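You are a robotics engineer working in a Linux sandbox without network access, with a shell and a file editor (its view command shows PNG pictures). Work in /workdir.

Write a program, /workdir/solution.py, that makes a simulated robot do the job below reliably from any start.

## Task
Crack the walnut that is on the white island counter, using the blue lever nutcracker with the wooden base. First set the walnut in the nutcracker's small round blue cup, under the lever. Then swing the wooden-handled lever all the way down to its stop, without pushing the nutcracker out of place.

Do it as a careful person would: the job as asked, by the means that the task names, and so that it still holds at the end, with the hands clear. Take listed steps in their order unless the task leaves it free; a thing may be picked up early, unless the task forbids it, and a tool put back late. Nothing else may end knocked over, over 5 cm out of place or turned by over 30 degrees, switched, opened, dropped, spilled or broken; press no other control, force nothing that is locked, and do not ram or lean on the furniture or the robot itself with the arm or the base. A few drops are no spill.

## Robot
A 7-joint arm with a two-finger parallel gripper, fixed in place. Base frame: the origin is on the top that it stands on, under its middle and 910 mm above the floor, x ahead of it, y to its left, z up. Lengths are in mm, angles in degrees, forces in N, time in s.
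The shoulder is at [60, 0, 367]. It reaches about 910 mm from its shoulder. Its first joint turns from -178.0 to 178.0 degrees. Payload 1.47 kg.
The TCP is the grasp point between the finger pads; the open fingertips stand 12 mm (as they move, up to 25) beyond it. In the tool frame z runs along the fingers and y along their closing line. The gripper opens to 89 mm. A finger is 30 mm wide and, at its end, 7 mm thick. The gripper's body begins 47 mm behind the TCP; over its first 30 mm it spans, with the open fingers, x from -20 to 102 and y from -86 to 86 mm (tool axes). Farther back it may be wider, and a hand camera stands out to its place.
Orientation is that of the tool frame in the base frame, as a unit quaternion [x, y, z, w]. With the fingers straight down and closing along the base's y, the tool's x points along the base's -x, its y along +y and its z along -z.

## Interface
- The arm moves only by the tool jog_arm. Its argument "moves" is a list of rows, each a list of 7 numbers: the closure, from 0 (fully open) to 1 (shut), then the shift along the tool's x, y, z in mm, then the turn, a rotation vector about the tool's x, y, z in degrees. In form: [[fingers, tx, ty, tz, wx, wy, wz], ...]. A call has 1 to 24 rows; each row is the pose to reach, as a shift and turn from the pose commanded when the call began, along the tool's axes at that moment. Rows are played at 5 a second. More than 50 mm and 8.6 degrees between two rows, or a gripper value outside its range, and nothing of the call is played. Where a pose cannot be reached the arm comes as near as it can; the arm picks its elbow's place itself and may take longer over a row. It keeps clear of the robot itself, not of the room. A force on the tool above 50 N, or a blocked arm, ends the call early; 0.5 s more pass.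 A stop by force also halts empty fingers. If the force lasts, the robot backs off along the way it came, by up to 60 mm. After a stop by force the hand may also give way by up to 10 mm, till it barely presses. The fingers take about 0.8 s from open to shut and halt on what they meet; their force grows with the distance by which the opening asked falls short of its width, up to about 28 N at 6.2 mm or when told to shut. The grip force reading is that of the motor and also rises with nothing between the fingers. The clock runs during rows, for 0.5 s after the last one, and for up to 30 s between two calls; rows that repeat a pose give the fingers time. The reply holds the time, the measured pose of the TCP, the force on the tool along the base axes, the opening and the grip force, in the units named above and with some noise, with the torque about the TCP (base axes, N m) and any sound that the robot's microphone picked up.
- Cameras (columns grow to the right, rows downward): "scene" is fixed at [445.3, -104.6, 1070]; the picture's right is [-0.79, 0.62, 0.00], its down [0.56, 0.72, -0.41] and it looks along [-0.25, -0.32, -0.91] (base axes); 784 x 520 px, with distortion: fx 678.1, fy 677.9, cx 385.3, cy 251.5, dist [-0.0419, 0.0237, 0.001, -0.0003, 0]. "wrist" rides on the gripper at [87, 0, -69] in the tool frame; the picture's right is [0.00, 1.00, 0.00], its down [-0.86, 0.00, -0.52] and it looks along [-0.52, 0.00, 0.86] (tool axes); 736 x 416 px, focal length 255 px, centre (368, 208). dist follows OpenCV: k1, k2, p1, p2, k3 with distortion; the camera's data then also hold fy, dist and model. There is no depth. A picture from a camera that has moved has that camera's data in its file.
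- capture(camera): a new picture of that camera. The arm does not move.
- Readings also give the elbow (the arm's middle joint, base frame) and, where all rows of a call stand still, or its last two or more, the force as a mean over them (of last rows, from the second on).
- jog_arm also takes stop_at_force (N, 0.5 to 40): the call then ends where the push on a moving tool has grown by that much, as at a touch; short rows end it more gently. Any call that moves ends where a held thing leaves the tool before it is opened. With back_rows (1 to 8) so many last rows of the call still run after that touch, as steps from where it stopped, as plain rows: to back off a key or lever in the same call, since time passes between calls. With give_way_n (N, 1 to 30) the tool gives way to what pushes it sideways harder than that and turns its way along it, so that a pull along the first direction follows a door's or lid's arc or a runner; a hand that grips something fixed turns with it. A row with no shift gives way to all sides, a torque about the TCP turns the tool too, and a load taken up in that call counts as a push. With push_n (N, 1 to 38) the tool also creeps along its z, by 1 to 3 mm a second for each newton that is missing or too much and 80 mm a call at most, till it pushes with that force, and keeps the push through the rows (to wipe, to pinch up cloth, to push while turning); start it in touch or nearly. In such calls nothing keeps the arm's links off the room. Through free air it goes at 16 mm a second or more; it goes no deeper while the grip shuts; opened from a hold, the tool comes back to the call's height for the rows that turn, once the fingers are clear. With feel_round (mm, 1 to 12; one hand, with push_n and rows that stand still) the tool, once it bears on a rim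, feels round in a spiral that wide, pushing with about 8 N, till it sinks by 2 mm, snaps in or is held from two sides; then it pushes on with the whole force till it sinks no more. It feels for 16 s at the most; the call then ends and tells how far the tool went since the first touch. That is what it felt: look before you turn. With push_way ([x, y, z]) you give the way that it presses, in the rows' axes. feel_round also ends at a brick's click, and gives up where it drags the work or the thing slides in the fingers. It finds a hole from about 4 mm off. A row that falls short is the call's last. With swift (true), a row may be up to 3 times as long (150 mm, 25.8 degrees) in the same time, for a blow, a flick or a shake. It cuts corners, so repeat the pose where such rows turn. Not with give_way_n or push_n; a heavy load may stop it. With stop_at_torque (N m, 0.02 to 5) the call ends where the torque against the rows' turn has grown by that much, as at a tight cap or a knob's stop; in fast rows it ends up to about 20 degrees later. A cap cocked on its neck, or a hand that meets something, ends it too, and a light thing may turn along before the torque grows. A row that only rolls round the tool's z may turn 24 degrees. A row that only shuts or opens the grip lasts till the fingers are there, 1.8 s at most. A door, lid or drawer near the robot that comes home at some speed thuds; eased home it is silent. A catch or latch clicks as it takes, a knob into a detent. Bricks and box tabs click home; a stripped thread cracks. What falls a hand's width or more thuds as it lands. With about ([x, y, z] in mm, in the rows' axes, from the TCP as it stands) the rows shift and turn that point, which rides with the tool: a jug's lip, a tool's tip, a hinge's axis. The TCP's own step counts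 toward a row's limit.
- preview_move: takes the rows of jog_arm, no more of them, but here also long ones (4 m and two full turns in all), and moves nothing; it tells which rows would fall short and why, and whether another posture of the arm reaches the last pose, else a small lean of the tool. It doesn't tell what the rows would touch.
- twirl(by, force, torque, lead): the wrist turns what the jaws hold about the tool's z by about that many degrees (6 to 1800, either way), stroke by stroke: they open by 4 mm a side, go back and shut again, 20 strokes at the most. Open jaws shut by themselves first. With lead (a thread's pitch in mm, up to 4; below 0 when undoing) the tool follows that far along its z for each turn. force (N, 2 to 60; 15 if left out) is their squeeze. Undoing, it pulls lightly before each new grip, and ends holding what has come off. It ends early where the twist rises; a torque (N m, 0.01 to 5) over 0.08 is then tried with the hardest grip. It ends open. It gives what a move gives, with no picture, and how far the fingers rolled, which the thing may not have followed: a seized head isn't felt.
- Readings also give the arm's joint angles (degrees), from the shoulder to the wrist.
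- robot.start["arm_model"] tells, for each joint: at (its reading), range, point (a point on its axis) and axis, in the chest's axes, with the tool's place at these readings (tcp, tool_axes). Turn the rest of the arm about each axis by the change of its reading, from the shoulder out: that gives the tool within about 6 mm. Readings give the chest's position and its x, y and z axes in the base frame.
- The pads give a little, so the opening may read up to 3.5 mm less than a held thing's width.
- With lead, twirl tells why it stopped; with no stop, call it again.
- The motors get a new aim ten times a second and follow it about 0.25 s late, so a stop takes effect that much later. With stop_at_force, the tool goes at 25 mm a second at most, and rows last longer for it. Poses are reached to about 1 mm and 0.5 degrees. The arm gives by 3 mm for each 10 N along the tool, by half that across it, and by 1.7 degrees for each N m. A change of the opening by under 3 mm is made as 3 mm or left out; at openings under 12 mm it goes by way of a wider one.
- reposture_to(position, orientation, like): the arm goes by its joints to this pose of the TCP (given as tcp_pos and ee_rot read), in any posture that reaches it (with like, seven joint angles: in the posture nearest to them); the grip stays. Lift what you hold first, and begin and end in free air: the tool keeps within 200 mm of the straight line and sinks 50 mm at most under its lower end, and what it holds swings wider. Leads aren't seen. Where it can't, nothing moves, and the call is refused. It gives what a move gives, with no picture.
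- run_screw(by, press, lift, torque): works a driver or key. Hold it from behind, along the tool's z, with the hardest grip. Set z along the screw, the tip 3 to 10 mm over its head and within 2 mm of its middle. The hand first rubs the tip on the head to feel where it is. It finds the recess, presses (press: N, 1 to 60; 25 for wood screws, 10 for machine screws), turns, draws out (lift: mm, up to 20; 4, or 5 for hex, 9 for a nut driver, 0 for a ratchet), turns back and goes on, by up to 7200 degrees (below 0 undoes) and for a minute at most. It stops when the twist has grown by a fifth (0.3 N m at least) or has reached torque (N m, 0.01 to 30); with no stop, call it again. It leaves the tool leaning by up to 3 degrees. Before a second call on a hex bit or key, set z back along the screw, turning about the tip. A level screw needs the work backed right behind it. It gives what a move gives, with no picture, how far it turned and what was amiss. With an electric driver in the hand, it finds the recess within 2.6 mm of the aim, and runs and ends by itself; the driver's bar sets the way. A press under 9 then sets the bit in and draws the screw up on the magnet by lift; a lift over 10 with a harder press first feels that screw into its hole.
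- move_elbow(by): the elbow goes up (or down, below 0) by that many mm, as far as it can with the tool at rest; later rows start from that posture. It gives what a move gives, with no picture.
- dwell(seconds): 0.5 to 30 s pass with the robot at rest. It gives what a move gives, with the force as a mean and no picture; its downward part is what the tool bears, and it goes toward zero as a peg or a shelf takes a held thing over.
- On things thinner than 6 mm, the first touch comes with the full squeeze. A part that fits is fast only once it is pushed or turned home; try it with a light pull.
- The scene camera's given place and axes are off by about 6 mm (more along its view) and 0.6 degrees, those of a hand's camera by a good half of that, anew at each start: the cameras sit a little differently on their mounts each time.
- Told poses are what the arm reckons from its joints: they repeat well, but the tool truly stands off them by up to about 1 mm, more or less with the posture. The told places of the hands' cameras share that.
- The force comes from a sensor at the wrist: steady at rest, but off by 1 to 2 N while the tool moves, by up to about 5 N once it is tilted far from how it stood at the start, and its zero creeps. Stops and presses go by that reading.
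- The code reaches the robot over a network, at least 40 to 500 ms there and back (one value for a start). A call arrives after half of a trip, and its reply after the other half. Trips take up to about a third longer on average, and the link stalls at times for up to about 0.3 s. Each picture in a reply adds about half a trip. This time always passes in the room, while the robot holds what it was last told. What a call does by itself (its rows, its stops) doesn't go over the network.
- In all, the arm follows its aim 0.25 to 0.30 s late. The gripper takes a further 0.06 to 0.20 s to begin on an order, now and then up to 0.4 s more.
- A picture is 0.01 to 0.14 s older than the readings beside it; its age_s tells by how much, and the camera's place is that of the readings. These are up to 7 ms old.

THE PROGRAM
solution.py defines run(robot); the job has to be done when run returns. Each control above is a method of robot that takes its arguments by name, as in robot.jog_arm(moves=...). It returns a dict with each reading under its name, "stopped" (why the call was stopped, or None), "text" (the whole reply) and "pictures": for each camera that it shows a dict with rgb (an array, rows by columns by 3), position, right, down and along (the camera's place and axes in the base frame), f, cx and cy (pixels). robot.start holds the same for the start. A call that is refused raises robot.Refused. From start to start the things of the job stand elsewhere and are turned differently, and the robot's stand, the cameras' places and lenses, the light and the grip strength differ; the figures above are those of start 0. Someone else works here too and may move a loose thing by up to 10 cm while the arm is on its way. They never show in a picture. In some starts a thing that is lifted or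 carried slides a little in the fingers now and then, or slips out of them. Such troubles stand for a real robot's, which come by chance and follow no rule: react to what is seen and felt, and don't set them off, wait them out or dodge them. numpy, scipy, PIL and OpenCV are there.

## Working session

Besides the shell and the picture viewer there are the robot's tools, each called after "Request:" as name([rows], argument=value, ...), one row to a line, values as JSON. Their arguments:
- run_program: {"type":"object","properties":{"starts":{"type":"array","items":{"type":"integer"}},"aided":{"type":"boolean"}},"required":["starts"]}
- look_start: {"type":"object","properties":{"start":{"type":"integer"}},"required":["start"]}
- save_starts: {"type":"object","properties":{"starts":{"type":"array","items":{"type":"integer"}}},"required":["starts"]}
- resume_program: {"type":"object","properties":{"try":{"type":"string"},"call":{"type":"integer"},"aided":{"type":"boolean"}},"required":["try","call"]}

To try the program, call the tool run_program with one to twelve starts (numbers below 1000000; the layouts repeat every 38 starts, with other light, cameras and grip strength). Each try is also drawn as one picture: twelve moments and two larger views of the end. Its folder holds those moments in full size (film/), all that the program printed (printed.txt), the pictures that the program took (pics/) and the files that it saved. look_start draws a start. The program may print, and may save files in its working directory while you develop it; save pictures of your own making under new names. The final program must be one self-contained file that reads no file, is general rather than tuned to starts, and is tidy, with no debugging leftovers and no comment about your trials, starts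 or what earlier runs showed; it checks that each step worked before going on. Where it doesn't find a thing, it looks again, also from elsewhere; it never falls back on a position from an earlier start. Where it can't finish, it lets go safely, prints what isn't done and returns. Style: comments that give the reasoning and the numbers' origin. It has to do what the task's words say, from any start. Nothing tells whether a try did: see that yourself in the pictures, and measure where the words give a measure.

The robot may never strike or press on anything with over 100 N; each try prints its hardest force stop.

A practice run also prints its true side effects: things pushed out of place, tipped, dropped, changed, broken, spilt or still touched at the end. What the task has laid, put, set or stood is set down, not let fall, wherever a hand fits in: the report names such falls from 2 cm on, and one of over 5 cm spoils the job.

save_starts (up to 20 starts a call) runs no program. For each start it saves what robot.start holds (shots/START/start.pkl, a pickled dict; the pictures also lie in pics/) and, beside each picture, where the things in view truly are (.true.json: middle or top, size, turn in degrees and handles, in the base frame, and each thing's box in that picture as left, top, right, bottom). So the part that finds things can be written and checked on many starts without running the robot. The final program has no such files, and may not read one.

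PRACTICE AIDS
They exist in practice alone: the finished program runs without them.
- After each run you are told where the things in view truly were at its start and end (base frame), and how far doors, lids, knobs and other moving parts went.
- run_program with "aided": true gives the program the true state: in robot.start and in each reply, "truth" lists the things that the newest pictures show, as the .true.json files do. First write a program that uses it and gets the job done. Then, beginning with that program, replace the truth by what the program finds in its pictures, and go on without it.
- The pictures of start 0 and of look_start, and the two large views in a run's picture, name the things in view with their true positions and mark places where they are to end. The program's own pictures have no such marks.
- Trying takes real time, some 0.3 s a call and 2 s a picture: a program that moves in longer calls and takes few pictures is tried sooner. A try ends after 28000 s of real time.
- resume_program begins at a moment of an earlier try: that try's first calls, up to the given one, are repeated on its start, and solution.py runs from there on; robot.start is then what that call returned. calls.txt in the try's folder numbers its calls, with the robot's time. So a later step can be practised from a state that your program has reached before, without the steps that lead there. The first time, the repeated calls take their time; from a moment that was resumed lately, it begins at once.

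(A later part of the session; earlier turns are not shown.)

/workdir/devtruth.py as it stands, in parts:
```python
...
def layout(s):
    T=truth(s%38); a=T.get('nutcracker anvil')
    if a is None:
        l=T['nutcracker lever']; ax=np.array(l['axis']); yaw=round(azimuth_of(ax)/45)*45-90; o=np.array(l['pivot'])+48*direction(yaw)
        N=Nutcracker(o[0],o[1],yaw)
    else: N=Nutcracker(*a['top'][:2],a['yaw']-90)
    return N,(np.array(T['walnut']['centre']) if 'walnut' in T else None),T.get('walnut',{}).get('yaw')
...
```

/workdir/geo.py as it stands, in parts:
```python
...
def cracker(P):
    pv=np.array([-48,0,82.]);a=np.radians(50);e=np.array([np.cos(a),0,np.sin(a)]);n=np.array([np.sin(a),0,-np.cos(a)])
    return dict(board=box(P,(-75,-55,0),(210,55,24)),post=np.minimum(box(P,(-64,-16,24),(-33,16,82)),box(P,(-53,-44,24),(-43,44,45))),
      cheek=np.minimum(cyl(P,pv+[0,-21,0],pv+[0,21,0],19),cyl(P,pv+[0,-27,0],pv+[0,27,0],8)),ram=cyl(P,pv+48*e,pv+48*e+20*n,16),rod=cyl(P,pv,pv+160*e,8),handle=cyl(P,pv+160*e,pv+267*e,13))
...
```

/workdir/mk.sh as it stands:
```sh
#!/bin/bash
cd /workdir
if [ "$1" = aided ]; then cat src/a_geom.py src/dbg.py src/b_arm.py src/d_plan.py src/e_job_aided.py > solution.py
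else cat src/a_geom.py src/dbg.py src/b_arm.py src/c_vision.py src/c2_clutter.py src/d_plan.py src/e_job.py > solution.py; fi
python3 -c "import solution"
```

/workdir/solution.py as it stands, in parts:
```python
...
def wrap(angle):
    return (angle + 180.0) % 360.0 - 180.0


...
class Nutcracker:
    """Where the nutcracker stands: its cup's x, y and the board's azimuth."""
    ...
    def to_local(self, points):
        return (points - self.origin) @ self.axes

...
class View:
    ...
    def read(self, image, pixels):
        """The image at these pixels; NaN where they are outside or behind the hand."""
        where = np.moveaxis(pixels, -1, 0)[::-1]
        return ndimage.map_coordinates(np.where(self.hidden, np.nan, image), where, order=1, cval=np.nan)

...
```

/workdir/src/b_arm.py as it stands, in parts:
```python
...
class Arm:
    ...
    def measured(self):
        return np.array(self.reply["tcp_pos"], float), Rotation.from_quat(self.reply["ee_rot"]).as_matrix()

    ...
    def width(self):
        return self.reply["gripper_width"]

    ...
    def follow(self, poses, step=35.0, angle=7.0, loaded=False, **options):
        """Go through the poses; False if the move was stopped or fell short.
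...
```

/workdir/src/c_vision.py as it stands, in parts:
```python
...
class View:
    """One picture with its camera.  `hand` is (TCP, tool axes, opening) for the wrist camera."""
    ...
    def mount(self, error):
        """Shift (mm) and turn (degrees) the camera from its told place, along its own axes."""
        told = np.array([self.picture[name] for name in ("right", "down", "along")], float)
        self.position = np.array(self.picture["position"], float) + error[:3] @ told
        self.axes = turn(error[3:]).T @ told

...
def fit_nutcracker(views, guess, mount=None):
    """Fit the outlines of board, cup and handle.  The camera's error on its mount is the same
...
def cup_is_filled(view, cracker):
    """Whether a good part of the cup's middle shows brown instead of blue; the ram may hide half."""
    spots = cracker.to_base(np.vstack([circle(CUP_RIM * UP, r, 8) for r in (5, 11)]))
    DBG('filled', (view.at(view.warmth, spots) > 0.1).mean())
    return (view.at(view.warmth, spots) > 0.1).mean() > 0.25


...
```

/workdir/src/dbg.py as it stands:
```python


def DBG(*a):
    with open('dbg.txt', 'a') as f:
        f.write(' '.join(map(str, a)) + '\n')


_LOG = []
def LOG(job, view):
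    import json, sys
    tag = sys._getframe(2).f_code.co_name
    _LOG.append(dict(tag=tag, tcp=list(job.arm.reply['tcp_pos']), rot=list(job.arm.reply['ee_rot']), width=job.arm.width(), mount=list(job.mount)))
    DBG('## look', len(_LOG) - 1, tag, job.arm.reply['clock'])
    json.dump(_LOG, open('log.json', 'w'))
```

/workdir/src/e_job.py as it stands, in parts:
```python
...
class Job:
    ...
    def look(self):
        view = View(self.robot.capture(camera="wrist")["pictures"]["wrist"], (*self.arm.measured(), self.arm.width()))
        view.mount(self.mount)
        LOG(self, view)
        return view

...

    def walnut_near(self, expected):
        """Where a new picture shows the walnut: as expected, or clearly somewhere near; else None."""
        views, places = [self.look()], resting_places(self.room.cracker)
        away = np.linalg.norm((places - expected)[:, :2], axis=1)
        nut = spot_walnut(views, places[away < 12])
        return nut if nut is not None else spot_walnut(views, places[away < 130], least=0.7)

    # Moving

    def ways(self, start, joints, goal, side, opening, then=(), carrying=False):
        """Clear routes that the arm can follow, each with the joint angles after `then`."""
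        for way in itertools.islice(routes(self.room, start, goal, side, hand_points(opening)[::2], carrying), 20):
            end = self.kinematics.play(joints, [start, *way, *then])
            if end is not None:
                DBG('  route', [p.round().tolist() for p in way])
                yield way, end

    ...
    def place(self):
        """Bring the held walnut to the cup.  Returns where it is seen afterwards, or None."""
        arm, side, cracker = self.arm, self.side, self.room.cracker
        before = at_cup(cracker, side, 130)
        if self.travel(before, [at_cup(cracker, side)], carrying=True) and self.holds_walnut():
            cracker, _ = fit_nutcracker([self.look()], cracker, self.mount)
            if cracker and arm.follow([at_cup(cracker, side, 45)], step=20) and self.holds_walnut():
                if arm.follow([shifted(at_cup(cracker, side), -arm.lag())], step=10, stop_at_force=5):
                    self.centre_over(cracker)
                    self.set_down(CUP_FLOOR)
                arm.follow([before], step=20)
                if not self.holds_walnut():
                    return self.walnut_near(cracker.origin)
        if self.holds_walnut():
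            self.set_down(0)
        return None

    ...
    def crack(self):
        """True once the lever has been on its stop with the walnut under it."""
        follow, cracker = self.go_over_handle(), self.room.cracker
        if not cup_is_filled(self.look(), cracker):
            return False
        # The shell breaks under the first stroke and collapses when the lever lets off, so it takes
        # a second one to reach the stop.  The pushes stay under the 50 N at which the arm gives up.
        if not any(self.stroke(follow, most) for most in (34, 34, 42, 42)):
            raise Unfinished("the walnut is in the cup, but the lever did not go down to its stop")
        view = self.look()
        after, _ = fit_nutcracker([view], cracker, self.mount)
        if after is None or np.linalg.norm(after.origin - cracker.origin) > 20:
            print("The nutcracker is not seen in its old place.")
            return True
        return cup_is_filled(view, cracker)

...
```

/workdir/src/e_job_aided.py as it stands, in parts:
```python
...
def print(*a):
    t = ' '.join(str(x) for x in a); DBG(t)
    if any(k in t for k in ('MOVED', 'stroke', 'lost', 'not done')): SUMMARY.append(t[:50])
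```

```bash
cd /workdir && cat > summ.sh <<'E'
#!/bin/sh
for r in "$@"; do echo "$r | $(grep -E '^(centre|filled|stroke)' $r/dbg.txt | python3 -c "
import sys,re
print(' '.join(re.sub(r'(\.\d)\d+',r'\1',' '.join(l.split())) if not l.startswith('filled') else l.strip()[:11] for l in sys.stdin))") | $(grep -B3 'grip 0 ' $r/dbg.txt | grep '^nut' | tail -1 | cut -c1-40) | $(grep -c 'look' $r/dbg.txt) looks $(grep -c stopped $r/dbg.txt) stops"; done
E
chmod +x summ.sh; ./summ.sh runs/023_* runs/025_* | sed 's/runs.0.._start//'; grep -v "survey" runs/025_start56/dbg.txt | sed -n 15,60p | cut -c1-190
```

```text
40 | centre [ 4.1 2.9 -62. ] 0.3 filled 0.81 stroke -4.1 -0.4 40.1 stroke -6.5 -4.7 18.8 filled 0.81 | nut [(0.9, [453.0, -405.0, 47.0])] | 30 looks 2 stops
41 | centre [ 1.7 0.3 -62. ] 0.4 filled 0.81 stroke -5.2 -2.0 36.4 stroke -6.5 -4.7 19.0 filled 0.87 | nut [(0.9, [453.0, -405.0, 47.0])] | 17 looks 1 stops
42 | centre [ 1.3 -2. -62. ] 0.3 filled 0.81 stroke -5.2 -1.9 35.0 stroke -6.5 -4.9 19.2 filled 0.87 | nut [(0.88, [38.0, -606.0, 47.0])] | 20 looks 2 stops
43 | centre [ 1.9 0.4 -62. ] 0.3 filled 0.87 stroke -5.6 -2.0 37.5 stroke -6.5 -4.8 16.8 filled 0.87 | nut [(1.0, [449.0, -406.0, 47.0])] | 17 looks 1 stops
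44 | centre [ 2.3 2.3 -62. ] 0.3 filled 0.87 stroke -5.8 -2.0 37.3 stroke -6.5 -4.8 18.2 filled 0.87 | nut [(0.9, [485.0, -441.0, 47.0])] | 17 looks 1 stops
45 | centre [ 1.7 -2.2 -62. ] 0.3 filled 0.81 stroke -5.1 -2.0 35.3 stroke -6.5 -4.8 19.8 filled 0.87 | nut [(0.82, [455.0, -400.0, 47.0])] | 17 looks 1 stops
46 | centre [ 1.6 -2.1 -62. ] 0.4 filled 0.75 stroke -5.6 -2.0 37.7 stroke -6.5 -4.6 19.2 filled 0.75 | nut [(0.88, [454.0, -404.0, 47.0])] | 17 looks 1 stops
47 | centre [ 2. -1.1 -62. ] 0.3 filled 0.87 stroke -5.2 -1.9 35.5 stroke -6.5 -4.7 20.8 filled 0.87 | nut [(1.0, [487.0, -443.0, 47.0])] | 17 looks 1 stops
48 |  |  | 20 looks 0 stops
49 | centre [ 0.6 0.2 -62. ] 0.3 filled 0.81 stroke -5.1 -1.9 36.7 stroke -6.5 -4.8 19.5 filled 0.75 | nut [(1.0, [447.0, -406.0, 47.0])] | 17 looks 1 stops
50 | centre [ 1.7 0.1 -62. ] 0.3 filled 0.75 stroke -5.3 -2.0 34.6 stroke -6.5 -4.8 17.7 filled 0.75 | nut [(0.96, [450.0, -406.0, 47.0])] | 17 looks 1 stops
51 | centre [ 0.5 -1.7 -62. ] 0.4 filled 0.93 stroke -5.3 -1.9 34.9 stroke -6.5 -4.8 18.4 filled 0.93 | nut [(0.88, [486.0, -439.0, 47.0])] | 17 looks 1 stops
52 | centre [ -0.7 -3.9 -62. ] 0.3 filled 0.81 stroke -5.3 -2.0 34.2 stroke -6.5 -4.8 18.3 filled 0.81 | nut [(1.0, [32.0, -609.0, 47.0])] | 17 looks 1 stops
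53 | centre [ 1.6 2.4 -62. ] 0.4 filled 0.68 stroke -5.1 -1.9 34.4 stroke -6.5 -4.9 19.2 filled 0.75 | nut [(0.96, [446.0, -407.0, 47.0])] | 17 looks 1 stops
54 | centre [ 0.1 -2. -62. ] 0.3 filled 0.81 stroke -5.2 -1.8 36.7 stroke -6.5 -4.8 19.9 filled 0.81 | nut [(1.0, [445.0, -409.0, 47.0])] | 17 looks 1 stops
55 | centre [ 1.2 -1.4 -62. ] 0.3 filled 0.81 stroke -5.3 -1.9 34.7 stroke -6.5 -4.9 16.6 filled 0.81 | nut [(0.92, [450.0, -401.0, 47.0])] | 20 looks 1 stops
56 | centre [ 2.4 1.3 -62. ] 0.3 filled 0.75 stroke -2.8 0.6 36.0 stroke -6.5 -4.6 21.6 filled 0.81 | nut [(0.98, [454.0, -409.0, 47.0])] | 32 looks 2 stops
57 | centre [ 2.4 5.2 -62. ] 0.4 filled 0.81 stroke -5.7 -2.0 38.8 stroke -6.5 -4.7 20.9 filled 0.81 | nut [(1.0, [484.0, -445.0, 47.0])] | 20 looks 1 stops
58 | centre [ 0.6 1.1 -62. ] 0.3 filled 0.75 stroke -5.4 -1.9 34.0 stroke -6.5 -4.8 15.8 filled 0.75 | nut [(0.98, [483.0, -440.0, 47.0])] | 17 looks 1 stops
59 | centre [ 5. -0.3 -62. ] 0.3 filled 0.93 stroke -5.9 -2.0 37.7 stroke -6.5 -4.7 17.4 filled 0.93 | nut [(0.96, [32.0, -660.0, 47.0])] | 17 looks 1 stops
60 | centre [ -0.7 -2.1 -62. ] 0.4 filled 0.81 stroke -5.2 -2.0 34.5 stroke -6.5 -4.7 19.0 filled 0.87 | nut [(0.98, [29.0, -607.0, 47.0])] | 17 looks 1 stops
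61 | centre [ 1.2 0.2 -62. ] 0.3 filled 0.87 stroke -5.3 -1.9 36.6 stroke -6.5 -4.7 18.8 filled 0.81 | nut [(0.98, [485.0, -441.0, 47.0])] | 17 looks 1 stops
62 | centre [ 1.5 -0.8 -62. ] 0.3 filled 0.62 stroke -5.1 -1.9 34.6 stroke -6.5 -4.6 19.2 filled 0.75 | nut [(0.98, [451.0, -408.0, 47.0])] | 17 looks 1 stops
63 | centre [ -0.5 -1.1 -62. ] 0.4 filled 0.81 stroke -5.3 -1.9 34.8 stroke -6.5 -4.6 18.1 filled 0.75 | nut [(1.0, [485.0, -446.0, 47.0])] | 20 looks 1 stops
   repost [ -16. -393.  420. -101.    0.    0.] [-98.8, -15.4, -1.8, 117.6, -0.5, 77.8, 0.4]
spot 0.71 [0.95 0.75 1.   1.   0.99]
fit [ 4.4495e+02 -4.0357e+02  1.3488e+02 -5.9000e-01 -4.4000e-01 -1.3400e+00
  1.0000e-02 -1.1000e-01 -6.0000e-02] 1049 0.83
nut [(1.0, [186.0, -111.0, 15.0]), (0.21, [422.0, -439.0, 39.0]), (0.2, [484.0, -389.0, 39.0]), (0.22, [404.0, -416.0, 39.0])]
   grip 52.0 52.2 [0.3, 0.1, -0.2]
grasps [(18.4, 22.2, 145, 55), (18.2, 23.0, 150, 55), (17.9, 22.2, 140, 60), (17.8, 19.3, 140, 55), (17.8, 23.0, -170, 55), (17.8, 23.6, 145, 60)]
   at [ -49.5 -569.7  400.2] [ 0.1 -0.2  0.2] [-101.    0.    0.] [-97, 21, -5, 77, 2, 82, -1] E -1 [0.0, 0.2, 0.2] 52.2  
  route [[-62.0, -567.0, 400.0, -22.0, 0.0, 0.0], [83.0, -459.0, 220.0, 23.0, 55.0, 0.0], [208.0, -199.0, 87.0, 104.0, 55.0, 0.0]]
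  route [[323.0, -332.0, 74.0, -31.0, 68.0, 15.0]]
   preview every row is in reach
   at [  93.3 -437.3  208.5] [-0.1  0.4 -0.4] [30. 55.  0.] [-120, 34, 18, 102, 29, 87, -144] E -4 [-0.9, 0.4, 0.3] 52.2  
   at [ 207.1 -198.5   86.7] [-1.   0.1 -0.3] [104.  55.   0.] [-94, 38, 30, 126, -5, 74, -160] E -15 [0.3, -0.1, 0.6] 52.2  
## look 10 walnut_near 60.4
nut [(1.0, [186.0, -111.0, 15.0])]
   at [ 196.4 -147.5   50.3] [ 0.  -0.4  0.3] [104.  55.   0.] [-94, 40, 29, 135, -7, 64, -159] E -17 [0.6, 0.1, 0.2] 52.2  
## look 11 walnut_near 64.5
nut []
nut [(1.0, [260.0, -44.0, 15.0])]
   at [ 208.5 -199.3   87.6] [ 0.4 -0.6  0.6] [104.  55.   0.] [-94, 38, 30, 126, -5, 74, -160] E -14 [0.1, -0.6, 0.2] 52.2  
## look 12 walnut_near 66.9
nut []
nut [(1.0, [260.0, -44.0, 15.0]), (0.21, [119.0, -94.0, 15.0])]
   grip 52.0 52.2 [0.1, -0.4, 0.6]
grasps [(19.4, 20.7, 105, 55), (18.9, 19.4, 100, 55), (18.9, 20.0, 100, 60), (18.8, 21.3, 105, 60), (18.2, 20.7, 100, 65), (18.1, 22.0, 105, 65)]
  route [[264.0, -135.0, 87.0, 92.0, 55.0, 0.0]]
  route [[323.0, -332.0, 74.0, -31.0, 68.0, 15.0]]
   preview every row is in reach
   at [ 263.9 -134.7   86.9] [-0.   0.2 -0.1] [92. 55.  0.] [-95, 36, 36, 136, 7, 63, -153] E -19 [-0.1, 0.0, 0.7] 52.2  
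## look 13 walnut_near 72.5
nut [(1.0, [260.0, -44.0, 15.0])]
   at [261.8 -80.4  50.3] [-0.2  0.7  0.5] [92. 55.  0.] [-92, 40, 35, 143, 7, 51, -153] E -24 [0.0, -0.4, 0.7] 52.2  
## look 14 walnut_near 76.6
nut [(0.98, [261.0, -43.0, 15.0])]
   at [261.2 -52.2  28.6] [ 0.1  0.4 -0.5] [92. 55.  0.] [-89, 44, 34, 146, 6, 44, -152] E -30 [0.1, 0.1, 0.5] 52.2  
   grip 15.0 37.4 [0.3, 0.0, 0.9]
   at [262.7 -89.1  60.6] [ 0.2 -0.4  0.2] [92. 55.  0.] [-93, 38, 36, 143, 7, 53, -153] E -23 [0.5, 0.0, 0.0] 37.4  
  route [[275.0, -195.0, 65.0, 68.0, 55.0, 0.0], [323.0, -332.0, 74.0, -31.0, 68.0, 15.0]]
   preview every row is in reach
   at [ 274.2 -181.8   64.7] [-48.4 150.   -9.4] [-31.  68.  15.] [-102, 40, 33, 135, 16, 55, -152] E -21 [0.4, 0.1, 0.1] 14.8 stopped in row 5: the held thing left the tool; the commanded p
  route [[276.0, -312.0, 220.0, 55.0, 55.0, 0.0], [322.0, -378.0, 370.0, 55.0, 55.0, 0.0], [502.0, -375.0, 400.0, 40.0, 0.0, 0.0]]
   preview every row is in reach
   at [ 502.8 -375.   399.9] [ 0.6  0.3 -0.1] [40.  0.  0.] [-67, 25, 36, 77, -14, 83, -71] E -6 [0.2, 0.7, 0.2] 14.8  
   at [ 364.9 -258.1  419.6] [-0.1  0.7 -0.4] [-40.   0.   0.] [-78, -19, 32, 118, 10, 78, -9] E -5 [0.8, -0.1, -0.4] 14.8  
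   repost [ 365. -259.  420.  -40.    0.    0.] [-38.8, -15.3, -1.3, 117.4, -0.4, 77.9, 0.2]
   at [ 365.1 -259.1  420.1] [ 0.1 -0.3  0.1] [-40.   0.   0.] [-39, -15, -1, 118, 0, 78, 0] E 0 [0.3, 0.1, -0.1] 14.8  
```

```bash
cd /workdir && grep -v "survey" runs/025_start56/dbg.txt | sed -n 74,112p | cut -c1-190; echo; grep -v "survey" runs/023_start42/dbg.txt | sed -n 16,62p | cut -c1-190
```

```text
   repost [  -9. -394.  420. -100.    0.    0.] [-98.5, -15.4, -1.3, 117.6, -0.3, 77.8, 0.5]
spot 0.68 [0.95 0.74 1.   1.   0.97]
fit [ 4.4486e+02 -4.0364e+02  1.3494e+02 -2.7000e-01 -5.1000e-01 -1.3500e+00
 -0.0000e+00 -1.3000e-01 -5.0000e-02] 995 0.83
nut [(1.0, [253.0, -188.0, 15.0]), (0.29, [431.0, -443.0, 39.0]), (0.27, [484.0, -386.0, 39.0])]
   grip 52.0 52.2 [0.0, 0.4, -0.5]
grasps [(20.0, 23.0, 80, 55), (19.9, 23.0, 75, 55), (19.9, 23.0, 85, 55), (19.9, 21.7, -85, 55), (19.8, 23.0, 70, 55), (19.8, 23.0, 90, 55)]
   at [ -40.6 -571.2  400.4] [ 0.2 -0.   0.4] [-100.    0.    0.] [-97, 21, -4, 78, 2, 82, -1] E 0 [0.0, 0.4, 0.2] 52.2  
  route [[-77.0, -564.0, 400.0, -24.0, 0.0, 0.0], [71.0, -460.0, 220.0, 21.0, 55.0, 0.0], [180.0, -241.0, 87.0, 36.0, 55.0, 0.0]]
  route [[267.0, -270.0, 65.0, 27.0, 55.0, 0.0], [322.0, -332.0, 74.0, -31.0, 68.0, 15.0]]
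   preview every row is in reach
   at [  97.7 -404.6  187.2] [-0.3  0.5  0.5] [25. 55.  0.] [-122, 29, 18, 114, 32, 79, -147] E -2 [-0.4, 0.3, 0.6] 52.2  
   at [ 179.4 -241.8   87.2] [-0.3 -1.1  0.2] [36. 55.  0.] [-117, 28, 22, 143, 36, 56, -162] E -5 [-0.7, 0.2, 0.1] 52.2  
## look 25 walnut_near 155.9
nut [(1.0, [253.0, -188.0, 15.0])]
   at [ 223.1 -209.2   49.7] [-0.1 -0.8  0.2] [36. 55.  0.] [-113, 35, 26, 146, 43, 45, -166] E -10 [-0.5, 0.2, -0.1] 52.2  
## look 26 walnut_near 160.1
nut [(1.0, [254.0, -188.0, 15.0])]
   at [ 246.3 -192.3   29.2] [-0.3 -0.2 -0.2] [36. 55.  0.] [-113, 40, 29, 147, 47, 38, -168] E -16 [-0.2, -0.1, 0.5] 52.2  
   grip 15.0 34.4 [-0.1, 0.0, 0.1]
   at [ 216.1 -214.8   60.4] [-0.5 -0.4 -0. ] [36. 55.  0.] [-115, 32, 27, 147, 41, 47, -164] E -9 [-0.3, -0.2, -0.1] 34.4  
  route [[267.0, -270.0, 65.0, 27.0, 55.0, 0.0], [322.0, -332.0, 74.0, -31.0, 68.0, 15.0]]
   preview every row is in reach
   at [ 322.4 -332.7   74.1] [-0.  -0.7  0. ] [-31.  68.  15.] [-88, 34, 15, 151, 140, 66, -175] E -5 [-0.3, 0.0, -0.1] 34.4  
## look 27 place 171.2
fit [ 4.4755e+02 -4.0645e+02  1.3576e+02 -2.7000e-01 -5.1000e-01 -1.3600e+00
 -0.0000e+00 -1.3000e-01 -5.0000e-02] 61 0.77
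   at [ 397.7 -380.1   74.6] [ 0.2 -0.7  0.5] [-30.  68.  15.] [-77, 38, 16, 138, 148, 58, -171] E -6 [-0.1, 0.3, -0.2] 34.0  
   at [ 435.9 -402.1   73.4] [-0.4 -0.8 -0.2] [-30.  68.  15.] [-71, 41, 14, 130, 151, 55, -168] E -5 [0.0, 0.5, -0.1] 34.0  
## look 28 centre_over 176.4
centre [  2.4   1.3 -62. ] 0.3541666666666667
   at [ 437.3 -402.2   73.6] [-0.2 -0.1  0. ] [-30.  68.  15.] [-70, 41, 14, 130, 151, 55, -168] E -5 [0.5, 0.2, -0.5] 34.0  
   at [ 437.8 -402.1   64.9] [ 0.3 -0.   8.8] [-30.  68.  15.] [-70, 42, 13, 129, 151, 55, -169] E 2 [0.2, 1.4, -0.5] 34.0 stopped in row 7: the force on the tool changed by as much as was a
   at [ 437.7 -402.9   67.3] [-0.1 -0.8  0.9] [-30.  68.  15.] [-70, 42, 14, 129, 151, 55, -168] E -4 [0.4, 1.8, -0.3] 34.0  
   grip 43.0 42.9 [2.2, 1.3, 0.0]
   at [ 397.1 -378.8   93.4] [-0.7 -0.   0.3] [-30.  68.  15.] [-72, 33, 12, 140, 149, 58, -167] E -3 [-0.3, 0.7, -0.5] 42.9  
   at [ 322.4 -332.3   73.6] [-0.  -0.3 -0.5] [-31.  68.  15.] [-78, 34, 7, 152, 141, 70, -172] E -2 [-0.5, 0.5, -0.2] 42.9  
## look 29 walnut_near 187.9
nut [(0.98, [454.0, -409.0, 47.0])]

    0.        ] [-141.4, -15.4, -4.2, 117.6, -0.9, 77.7, 0.9]
spot 0.74 [0.9  0.85 1.   0.99 0.98]
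fit [ 2.9820e+01 -5.9852e+02  8.9850e+01 -4.3000e-01 -1.7200e+00  1.9700e+00
 -2.0000e-01  2.4000e-01 -2.0000e-02] 945 0.83
nut [(1.0, [77.0, -158.0, 15.0]), (0.31, [-9.0, -615.0, 39.0]), (0.23, [68.0, -614.0, 39.0])]
   grip 52.0 51.8 [0.0, -0.1, -0.2]
grasps [(18.5, 22.7, 140, 55), (18.4, 23.0, 145, 55), (18.2, 23.0, 150, 55), (18.0, 22.0, 135, 60), (17.9, 23.5, 140, 60), (17.8, 23.6, 145, 60)]
   at [-421.6 -324.   400.7] [-0.  -0.8  0.7] [-146.    0.    0.] [-140, 21, -8, 78, 2, 82, -1] E -1 [0.5, -0.1, 0.1] 51.8  
  route 100 [[-422.0, -323.0, 400.0, -146.0, 0.0, 0.0], [-431.0, -309.0, 400.0, -68.0, 0.0, 0.0], [-253.0, -338.0, 220.0, -23.0, 55.0, 0.0], [26.0, -233.0, 87.0, 56.0, 55.0, 0.0]]
  route 100 [[51.0, -196.0, 60.0, 56.0, 55.0, 0.0], [-6.0, -461.0, 74.0, -76.0, 68.0, 15.0]]
   preview every row is in reach
   at [-230.  -327.7  207.6] [-0.7  1.1 -1.3] [-16.  55.   0.] [-153, 32, 3, 102, 34, 90, -148] E -1 [0.5, 0.4, 0.2] 51.8  
   at [  24.2 -230.3   85.3] [-2.   3.  -1.7] [56. 55.  0.] [-129, 34, 18, 130, 2, 72, -166] E -5 [0.3, 0.6, -0.3] 51.8  
## look 10 walnut_near 60.3
nut [(1.0, [78.0, -159.0, 15.0])]
   at [  57.3 -189.2   49.8] [-2.   3.6 -1.6] [56. 55.  0.] [-128, 36, 18, 138, 3, 61, -166] E -7 [0.4, 0.5, -0.6] 51.8  
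## look 11 walnut_near 64.0
nut [(1.0, [79.0, -158.0, 15.0])]
   at [  73.5 -165.9   30.1] [-2.2  3.3 -1.1] [56. 55.  0.] [-127, 38, 18, 142, 3, 55, -166] E -7 [0.3, 0.6, -0.1] 51.8  
   grip 15.0 33.1 [0.5, 0.7, 0.1]
   at [  51.2 -193.    59.1] [-1.9  3.1 -1.3] [56. 55.  0.] [-128, 34, 18, 138, 4, 63, -166] E -6 [0.4, 0.4, -0.4] 14.8 stopped in row 4: the held thing left the tool; the commanded pose is 
   grip 52.0 51.8 [0.4, 0.7, -0.4]
   at [  27.6 -233.6   87. ] [-0.4 -0.1  0. ] [56. 55.  0.] [-128, 33, 18, 130, 4, 72, -167] E -3 [0.2, 0.3, -0.3] 51.8  
## look 12 walnut_near 73.4
nut []
nut [(1.0, [67.0, -177.0, 15.0])]
   grip 52.0 51.8 [0.3, 0.6, -0.1]
grasps [(18.8, 23.0, 130, 55), (18.6, 23.0, 135, 55), (18.5, 23.0, 140, 55), (18.4, 23.0, 145, 55), (18.2, 23.0, 150, 55), (18.2, 20.0, 125, 60)]
  route 100 [[28.0, -234.0, 87.0, 56.0, 55.0, 0.0], [0.0, -238.0, 87.0, 42.0, 55.0, 0.0]]
  route 100 [[34.0, -207.0, 60.0, 42.0, 55.0, 0.0], [-6.0, -461.0, 74.0, -76.0, 68.0, 15.0]]
   preview every row is in reach
   at [   0.7 -237.5   86.8] [ 0.2  0.2 -0.2] [42. 55.  0.] [-134, 32, 15, 130, 9, 71, -167] E -2 [0.4, 0.6, -0.5] 51.8  
## look 13 walnut_near 78.6
nut [(1.0, [67.0, -177.0, 15.0])]
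   at [  39.7 -201.6   49.6] [ 0.2  0.5 -0.3] [42. 55.  0.] [-132, 35, 15, 138, 11, 60, -168] E -2 [0.3, 0.5, -0.4] 51.8  
## look 14 walnut_near 82.5
nut [(1.0, [68.0, -177.0, 15.0])]
   at [  61.7 -182.4   30.1] [0.3 0.6 0.2] [42. 55.  0.] [-134, 38, 18, 142, 10, 54, -167] E -5 [0.4, 0.5, -0.1] 51.8  
   grip 15.0 32.8 [0.6, 0.7, -0.1]
   at [  34.3 -207.1   60.7] [-0.1  0.2  0.3] [42. 55.  0.] [-135, 34, 18, 137, 9, 62, -167] E -3 [0.4, 0.4, -0.5] 32.8  
  route 100 [[34.0, -207.0, 60.0, 42.0, 55.0, 0.0], [-6.0, -461.0, 74.0, -76.0, 68.0, 15.0]]
   preview every row is in reach
   at [  -4.9 -461.    75.9] [1.  0.2 1.8] [-76.  68.  15.] [-134, 37, 18, 144, 140, 61, -173] E -7 [-0.1, -0.4, 0.2] 32.4  
## look 15 place 94.2
fit [ 3.109e+01 -6.026e+02  9.070e+01 -4.300e-01 -1.720e+00  1.970e+00
 -2.000e-01  2.400e-01 -2.000e-02] 65 0.77
   at [  16.3 -547.7   75.8] [1.4 0.4 1.7] [-75.  68.  15.] [-123, 41, 17, 130, 146, 53, -169] E -7 [-0.1, -0.5, 0.0] 32.4  
```

View /workdir/runs/025_start56/film.png

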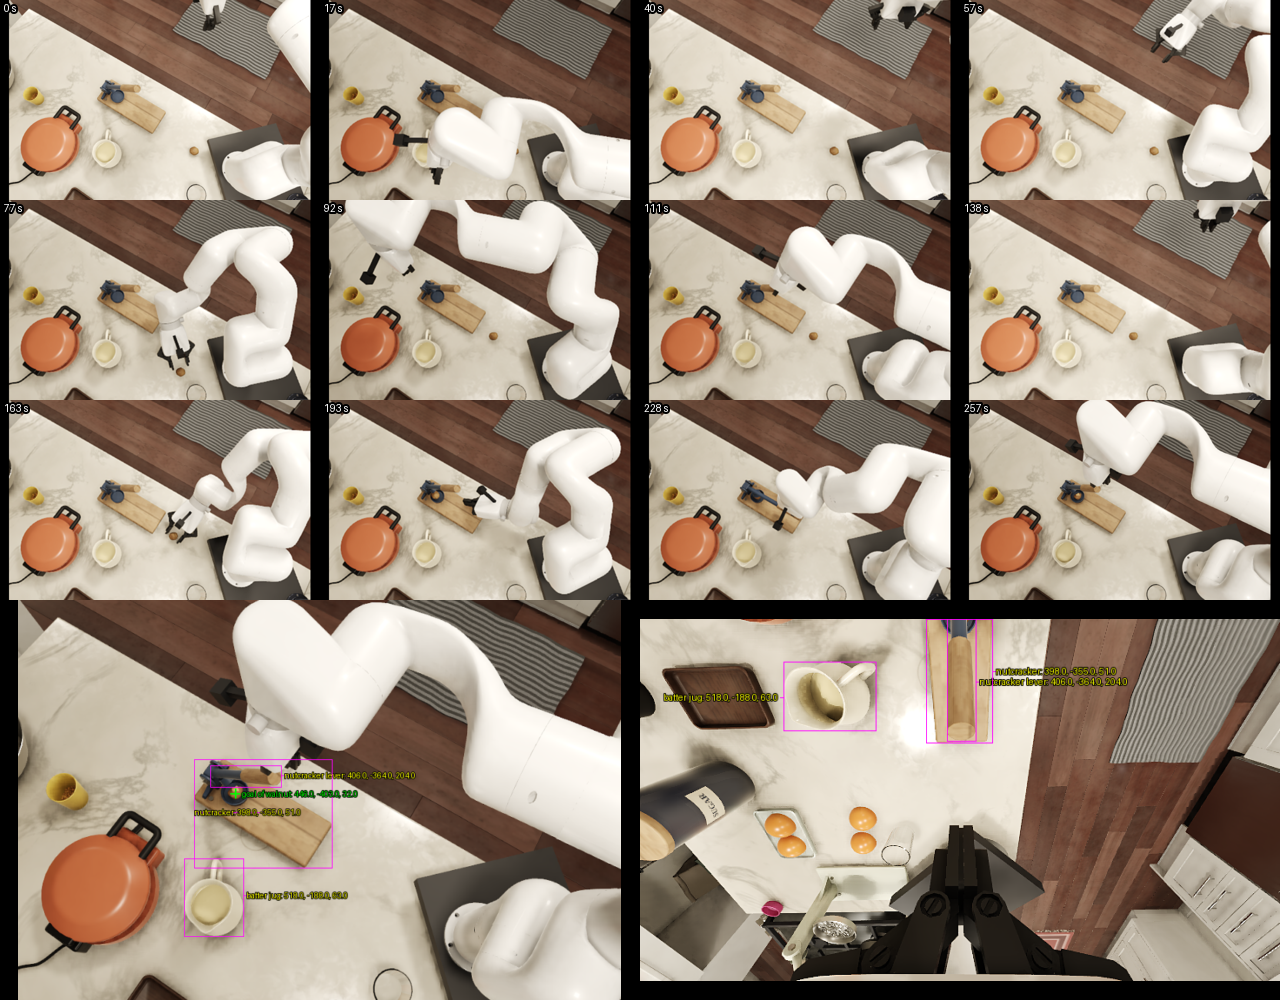

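```bash
cd /workdir && cat > t21.py <<'E'
import re,sys,glob,numpy as np
from devtruth import layout
import solution as S
rows=[]
for r in sorted(sum((glob.glob(a) for a in sys.argv[1:]),[])):
    s=int(r.split('start')[1]); N=S.Nutcracker(*layout(s%38)[0].place)
    t=open(r+'/dbg.txt').read()
    fits=[np.array(m.split(),float) for m in re.findall(r'fit \[([^\]]*)\]',t)]
    if len(fits)<3: continue
    f=lambda x:np.r_[N.to_local(np.r_[x[:2],0])[:2],S.wrap(x[2]-N.yaw)]
    c=re.findall(r'centre \[([^\]]*)\]',t); c=np.array(c[-1].split(),float)
    n=re.findall(r'nut \[\([\d.]+, \[([^\]]*)\]',t)[-1]; n=N.to_local(np.array(n.split(','),float))[:2]
    row=np.r_[f(fits[-3]),f(fits[-2]),f(fits[-1]),(c@N.axes)[:2],n]; rows.append(row)
    print(s,' '.join('%5.1f'%v+(' |' if i in (2,5,8,10) else '') for i,v in enumerate(row)))
print('mean',np.mean(rows,0).round(1)); print('sd  ',np.std(rows,0).round(1))
E
python3 t21.py 'runs/023*' 'runs/025*'; cat devtruth.py | head -30
```

```text
40  -0.1   0.8  -0.1 |  -2.9   1.4   0.2 |  -0.9  -0.1  -0.4 |  -0.8  -4.9 |  -6.4  -3.5
41   0.9  -0.2   0.1 |  -1.8  -0.3   0.7 |   0.5  -0.3  -0.1 |  -1.0  -1.4 |  -6.4  -3.5
42   1.5   0.2  -0.2 |  -2.6  -1.1   0.7 |   0.7  -1.0  -0.4 |  -2.0  -1.3 |  -6.0  -8.0
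43   0.4   1.4  -0.1 |  -1.7   1.1   0.7 |  -0.7   1.3  -0.2 |  -1.1  -1.6 |  -4.2   0.0
44  -0.5   1.5  -0.1 |  -2.7   1.6   0.5 |  -0.4   0.7  -0.3 |   0.0  -3.3 |  -4.9  -0.7
45   0.7  -2.2   0.0 |  -1.7  -2.6   0.6 |  -0.2  -2.6  -0.1 |  -2.8   0.4 |  -4.9  -9.2
46  -1.3  -1.3  -0.0 |  -5.0  -2.0   1.0 |  -1.5  -2.3  -0.3 |  -2.6   0.4 |  -7.1  -5.7
47  -1.1   0.6  -0.3 |  -3.2   0.4   0.3 |  -0.7   0.1  -0.5 |  -2.2  -0.6 |  -7.8  -0.7
49   0.1   0.3   0.0 |  -1.1   0.8   0.8 |  -0.0  -0.4  -0.1 |  -0.3  -0.6 |  -2.8   1.4
50  -0.0  -2.8   0.1 |  -1.9  -0.7   0.6 |   0.3  -3.4   0.0 |  -1.1  -1.3 |  -4.9  -0.7
51   0.4  -0.7  -0.1 |  -1.6   0.0   0.5 |   0.6  -1.8  -0.1 |  -1.6   0.8 |  -4.2  -2.8
52  -1.2  -0.8  -0.0 |  -4.5  -0.9   0.6 |  -0.1  -2.2  -0.4 |  -3.9   0.7 |  -9.0  -2.0
53   0.8   1.4  -0.2 |   0.7   1.1   0.8 |   0.2  -0.0  -0.1 |   0.6  -2.8 |  -2.8   2.8
54   0.8   1.2  -0.1 |  -2.1   0.7  -1.0 |   0.2   1.9  -0.0 |  -1.5   1.3 |  -3.5   4.9
55   0.6  -0.9  -0.1 |  -0.5  -1.5   0.9 |  -0.1  -1.5  -0.2 |  -1.8   0.1 |  -2.1  -4.9
56  -0.4   0.6  -0.1 |  -4.2   0.6   0.8 |  -0.4  -0.6  -0.4 |  -0.8  -2.6 | -10.6  -2.1
57  -2.4   0.8  -0.0 |  -3.3   1.1   0.8 |  -2.1  -0.2  -0.2 |   2.0  -5.4 |  -7.1   2.8
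58  -1.5   0.8  -0.1 |  -3.0  -0.5   0.7 |  -1.4  -0.1  -0.7 |   0.4  -1.2 |  -2.8   0.0
59  -1.3  -1.6   0.3 |  -4.2   0.0   1.0 |   0.4  -0.9   0.2 |  -0.3  -5.0 | -10.0  -2.0
60   0.8  -1.0  -0.1 |  -2.2  -0.3  -0.9 |   0.5   0.3   0.1 |  -2.1   0.7 |  -7.0   1.0
61  -0.5  -0.9  -0.1 |  -1.3   1.0   0.3 |  -0.8  -1.4  -0.4 |  -0.7  -1.0 |  -4.9  -0.7
62  -0.0   2.5  -0.2 |  -3.5   1.6   0.8 |  -0.7   1.5  -0.2 |  -1.6  -0.5 |  -7.1   0.0
63  -1.9   1.2  -0.1 |  -3.9   1.3   0.1 |  -1.7  -0.1  -0.4 |  -0.4   1.1 |  -8.5   2.8
mean [-0.2  0.  -0.1 -2.5  0.1  0.5 -0.4 -0.6 -0.2 -1.1 -1.2 -5.9 -1.3]
sd   [1.  1.3 0.1 1.3 1.1 0.5 0.8 1.3 0.2 1.2 1.9 2.3 3.4]
import json,pickle,numpy as np
exec(open('src/a_geom.py').read())
def truth(s):
    T={}
    for c in ('scene','wrist'):
        for x in json.load(open(f'shots/{s}/pics/000_{c}.true.json'))['things']: T[x['name']]=x
    return T
def layout(s):
    T=truth(s%38); a=T.get('nutcracker anvil')
    if a is None:
        l=T['nutcracker lever']; ax=np.array(l['axis']); yaw=round(azimuth_of(ax)/45)*45-90; o=np.array(l['pivot'])+48*direction(yaw)
        N=Nutcracker(o[0],o[1],yaw)
    else: N=Nutcracker(*a['top'][:2],a['yaw']-90)
    return N,(np.array(T['walnut']['centre']) if 'walnut' in T else None),T.get('walnut',{}).get('yaw')
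CL=[(471,-170,36,90),(415,-269,36,36),(500,-290,36,36),(111,-221,52,126),(74,-156,12,110),(-100,-306,125,150),(300,-569,70,222)]
def known_clutter(N):
    def f(P):
        q=N.to_local(P)
        return np.min([to_cylinder(q,np.array([u,v,0.]),np.array([u,v,h*1.]),r) for u,v,r,h in CL],0)
    return f
```

```bash
cd /workdir && python3 - <<'E'
def sub(f,a,b):
    s=open(f).read(); assert s.count(a)==1,(f,a,s.count(a)); open(f,'w').write(s.replace(a,b))
f='src/e_job.py'
sub(f,'''        view = View(self.robot.capture(camera="wrist")["pictures"]["wrist"], (*self.arm.measured(), self.arm.width()))
        view.mount(self.mount)
        LOG(self, view)
''','''        shot = self.robot.capture(camera="wrist")
        view = View(shot["pictures"]["wrist"], (*self.arm.measured(), self.arm.width()))
        view.mount(self.mount)
        LOG(self, shot)
''')
sub(f,'''    # Moving
''','''    def cracker_in_place(self, view):
        """Whether the nutcracker stands where the survey found it; one picture tells that to 5 mm."""
        seen, _ = fit_nutcracker([view], self.room.cracker, self.mount)
        return seen is not None and (np.abs(seen.place - self.room.cracker.place) < (10, 10, 3)).all()

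    # Moving
''')
sub(f,'''            cracker, _ = fit_nutcracker([self.look()], cracker, self.mount)
            if cracker and arm.follow(''','''            if self.cracker_in_place(self.look()) and arm.follow(''')
sub(f,'''        if not cup_is_filled(self.look(), cracker):
            return False
''','''        view = self.look()
        if not (self.cracker_in_place(view) and cup_is_filled(view, cracker)):
            return False
''')
sub(f,'''        after, _ = fit_nutcracker([view], cracker, self.mount)
        if after is None or np.linalg.norm(after.origin - cracker.origin) > 20:
''','''        if not self.cracker_in_place(view):
''')
sub('src/dbg.py','''    json.dump(''','''    for t in view.get('truth') or []:
        if t['name'] == 'walnut' and tag != 'survey': DBG('true', tag, t.get('centre'), t.get('yaw'), t)
    json.dump(''')
E
./mk.sh; python3 -c "import solution"
```

```text
(no output)
```

Request:
run_program(starts=[42,45,46,48,54,59], aided=true)

```text
start 42: the program ran to its end; ended at 303 s after 152 calls; force stops 0; side effects: none; picture: runs/026_start42/film.png
truly, at the start (base frame, mm): walnut middle [77.0, -159.0, 15.0], turned -134.0 degrees; nutcracker anvil top [30.0, -600.0, 32.0], turned 180.0 degrees; nutcracker lever middle [30.0, -544.0, 204.0], turned to -0.0 degrees (shut 0.0, open 55.0); canister lid middle [600.0, -300.0, 202.0], turned -90.0 degrees
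truly, at the end (base frame, mm): nutcracker anvil top [30.0, -600.0, 32.0], turned 180.0 degrees; nutcracker lever middle [30.0, -544.0, 204.0], turned to -0.0 degrees (shut 0.0, open 55.0); nutcracker middle [30.0, -533.0, 51.0], turned 180.0 degrees; batter jug middle [233.0, -500.0, 63.0], turned -150.0 degrees
truly, parts that move: nutcracker lever turns from 0 (shut) to 55 (open) degrees: -0 at the start, -0 to 55 on the way, -0 at the end; citrus press lever turns from 0 (shut) to 55 (open) degrees: -0 at the start, -0 to -0 on the way, -0 at the end; cookie mold drawer slides from 0 (shut) to 316 (open) mm: 0 at the start, 0 to 0 on the way, 0 at the end; napkin drawer slides from 0 (shut) to 316 (open) mm: 0 at the start, 0 to 0 on the way, 0 at the end; waffle iron switch turns from 0 (shut) to 44 (open) degrees: -0 at the start, -0 to -0 on the way, -0 at the end; waffle iron lid turns from 0 (shut) to 102 (open) degrees: -0 at the start, -0 to -0 on the way, -0 at the end
The walnut is cracked: the lever has been down to its stop.

start 45: the program ran to its end; ended at 142 s after 73 calls; force stops 0; side effects: none; picture: runs/026_start45/film.png
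truly, at the start (base frame, mm): walnut middle [163.0, -277.0, 15.0], turned -18.0 degrees; nutcracker anvil top [446.0, -403.0, 32.0], turned -135.0 degrees; nutcracker lever middle [406.0, -364.0, 204.0], turned to -0.0 degrees (shut 0.0, open 55.0); batter jug middle [518.0, -188.0, 63.0], turned -105.0 degrees; nutcracker middle [398.0, -355.0, 51.0], turned -135.0 degrees
truly, at the end (base frame, mm): nutcracker anvil top [446.0, -403.0, 32.0], turned -135.0 degrees; nutcracker lever middle [406.0, -364.0, 204.0], turned to -0.0 degrees (shut 0.0, open 55.0); nutcracker middle [398.0, -355.0, 51.0], turned -135.0 degrees; batter jug middle [518.0, -188.0, 63.0], turned -105.0 degrees
truly, parts that move: nutcracker lever turns from 0 (shut) to 55 (open) degrees: -0 at the start, -0 to 55 on the way, -0 at the end; waffle iron lid turns from 0 (shut) to 102 (open) degrees: -0 at the start, -0 to -0 on the way, -0 at the end; citrus press lever turns from 0 (shut) to 55 (open) degrees: -0 at the start, -0 to -0 on the way, -0 at the end; cookie mold drawer slides from 0 (shut) to 316 (open) mm: 0 at the start, 0 to 0 on the way, 0 at the end; napkin drawer slides from 0 (shut) to 316 (open) mm: 0 at the start, 0 to 0 on the way, 0 at the end; waffle iron switch turns from 0 (shut) to 44 (open) degrees: -0 at the start, -0 to -0 on the way, -0 at the end
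The walnut is cracked: the lever has been down to its stop.

start 46: the program ran to its end; ended at 134 s after 73 calls; force stops 0; side effects: none; picture: runs/026_start46/film.png
truly, at the start (base frame, mm): walnut middle [143.0, -298.0, 15.0], turned -54.0 degrees; nutcracker anvil top [445.0, -403.0, 32.0], turned -135.0 degrees; nutcracker lever middle [406.0, -364.0, 204.0], turned to -0.0 degrees (shut 0.0, open 55.0)
truly, at the end (base frame, mm): nutcracker anvil top [446.0, -403.0, 32.0], turned -135.0 degrees; nutcracker lever middle [406.0, -364.0, 204.0], turned to -0.0 degrees (shut 0.0, open 55.0); nutcracker middle [398.0, -355.0, 51.0], turned -135.0 degrees; batter jug middle [518.0, -188.0, 63.0], turned -105.0 degrees
truly, parts that move: nutcracker lever turns from 0 (shut) to 55 (open) degrees: -0 at the start, -0 to 55 on the way, -0 at the end; waffle iron lid turns from 0 (shut) to 102 (open) degrees: -0 at the start, -0 to -0 on the way, -0 at the end; citrus press lever turns from 0 (shut) to 55 (open) degrees: -0 at the start, -0 to -0 on the way, -0 at the end; cookie mold drawer slides from 0 (shut) to 316 (open) mm: 0 at the start, 0 to 0 on the way, 0 at the end; napkin drawer slides from 0 (shut) to 316 (open) mm: 0 at the start, 0 to 0 on the way, 0 at the end; waffle iron switch turns from 0 (shut) to 44 (open) degrees: -0 at the start, -0 to -0 on the way, -0 at the end
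The walnut is cracked: the lever has been down to its stop.

start 48: the program ran to its end; ended at 89 s after 41 calls; force stops 0; side effects: nutcracker lever was not taken as far as it goes; picture: runs/026_start48/film.png
truly, at the start (base frame, mm): walnut middle [175.0, -4.0, 15.0], turned -100.0 degrees; nutcracker anvil top [446.0, -403.0, 32.0], turned -135.0 degrees; nutcracker lever middle [406.0, -364.0, 204.0], turned to -0.0 degrees (shut 0.0, open 55.0); citrus press lever middle [193.0, 293.0, 339.0], turned to -0.0 degrees (shut 0.0, open 55.0); canister lid middle [636.0, 212.0, 202.0], turned -45.0 degrees; batter jug middle [518.0, -188.0, 63.0], turned -105.0 degrees; small tumbler middle [233.0, 50.0, 45.0], turned -45.0 degrees; orange half middle [343.0, 81.0, 18.0], turned -45.0 degrees
truly, at the end (base frame, mm): walnut middle [154.0, 55.0, 15.0], turned -93.0 degrees; nutcracker anvil top [446.0, -403.0, 32.0], turned -135.0 degrees; nutcracker lever middle [406.0, -364.0, 204.0], turned to -0.0 degrees (shut 0.0, open 55.0); waffle iron lid middle [733.0, -257.0, 92.0], turned to -0.0 degrees (shut 0.0, open 102.0); batter jug middle [518.0, -188.0, 63.0], turned -105.0 degrees; waffle iron switch middle [661.0, -371.0, 27.0], turned to -0.0 degrees (shut 0.0, open 44.0); nutcracker middle [398.0, -355.0, 51.0], turned -135.0 degrees; waffle iron middle [733.0, -257.0, 37.0], turned -45.0 degrees
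truly, parts that move: nutcracker lever turns from 0 (shut) to 55 (open) degrees: -0 at the start, -0 to -0 on the way, -0 at the end; citrus press lever turns from 0 (shut) to 55 (open) degrees: -0 at the start, -0 to -0 on the way, -0 at the end; waffle iron lid turns from 0 (shut) to 102 (open) degrees: -0 at the start, -0 to -0 on the way, -0 at the end; cookie mold drawer slides from 0 (shut) to 316 (open) mm: 0 at the start, 0 to 0 on the way, 0 at the end; napkin drawer slides from 0 (shut) to 316 (open) mm: 0 at the start, 0 to 0 on the way, 0 at the end; ramekin drawer slides from 0 (shut) to 316 (open) mm: 0 at the start, 0 to 0 on the way, 0 at the end; waffle iron switch turns from 0 (shut) to 44 (open) degrees: -0 at the start, -0 to -0 on the way, -0 at the end
Not done, the walnut is not cracked: the hand cannot get at the walnut where it lies.

start 54: the program ran to its end; ended at 149 s after 75 calls; force stops 0; side effects: none; picture: runs/026_start54/film.png
truly, at the start (base frame, mm): walnut middle [160.0, -21.0, 15.0], turned -79.0 degrees; nutcracker anvil top [445.0, -403.0, 32.0], turned -135.0 degrees; nutcracker lever middle [406.0, -364.0, 204.0], turned to -0.0 degrees (shut 0.0, open 55.0)
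truly, at the end (base frame, mm): nutcracker lever middle [406.0, -364.0, 204.0], turned to -0.0 degrees (shut 0.0, open 55.0); nutcracker middle [398.0, -355.0, 51.0], turned -135.0 degrees; batter jug middle [518.0, -188.0, 63.0], turned -105.0 degrees
truly, parts that move: nutcracker lever turns from 0 (shut) to 55 (open) degrees: -0 at the start, -0 to 55 on the way, -0 at the end; waffle iron lid turns from 0 (shut) to 102 (open) degrees: -0 at the start, -0 to -0 on the way, -0 at the end; citrus press lever turns from 0 (shut) to 55 (open) degrees: -0 at the start, -0 to -0 on the way, -0 at the end; napkin drawer slides from 0 (shut) to 316 (open) mm: 0 at the start, 0 to 0 on the way, 0 at the end; cookie mold drawer slides from 0 (shut) to 316 (open) mm: 0 at the start, 0 to 0 on the way, 0 at the end; waffle iron switch turns from 0 (shut) to 44 (open) degrees: -0 at the start, -0 to -0 on the way, -0 at the end
The walnut is cracked: the lever has been down to its stop.

start 59: the program ran to its end; ended at 131 s after 72 calls; force stops 0; side effects: none; picture: runs/026_start59/film.png
truly, at the start (base frame, mm): walnut middle [46.0, -193.0, 15.0], turned -104.0 degrees; nutcracker anvil top [30.0, -650.0, 32.0], turned 180.0 degrees; nutcracker lever middle [30.0, -594.0, 204.0], turned to -0.0 degrees (shut 0.0, open 55.0); nutcracker middle [30.0, -583.0, 51.0], turned 180.0 degrees
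truly, at the end (base frame, mm): nutcracker anvil top [30.0, -650.0, 32.0], turned 180.0 degrees; nutcracker lever middle [30.0, -594.0, 204.0], turned to -0.0 degrees (shut 0.0, open 55.0); batter jug middle [233.0, -550.0, 63.0], turned -150.0 degrees; nutcracker middle [30.0, -583.0, 51.0], turned 180.0 degrees
truly, parts that move: nutcracker lever turns from 0 (shut) to 55 (open) degrees: -0 at the start, -0 to 55 on the way, -0 at the end; citrus press lever turns from 0 (shut) to 55 (open) degrees: -0 at the start, -0 to -0 on the way, -0 at the end; cookie mold drawer slides from 0 (shut) to 316 (open) mm: 0 at the start, 0 to 0 on the way, 0 at the end; napkin drawer slides from 0 (shut) to 316 (open) mm: 0 at the start, 0 to 0 on the way, 0 at the end; waffle iron switch turns from 0 (shut) to 44 (open) degrees: -0 at the start, -0 to -0 on the way, -0 at the end; waffle iron lid turns from 0 (shut) to 102 (open) degrees: -0 at the start, -0 to -0 on the way, -0 at the end
The walnut is cracked: the lever has been down to its stop.
```

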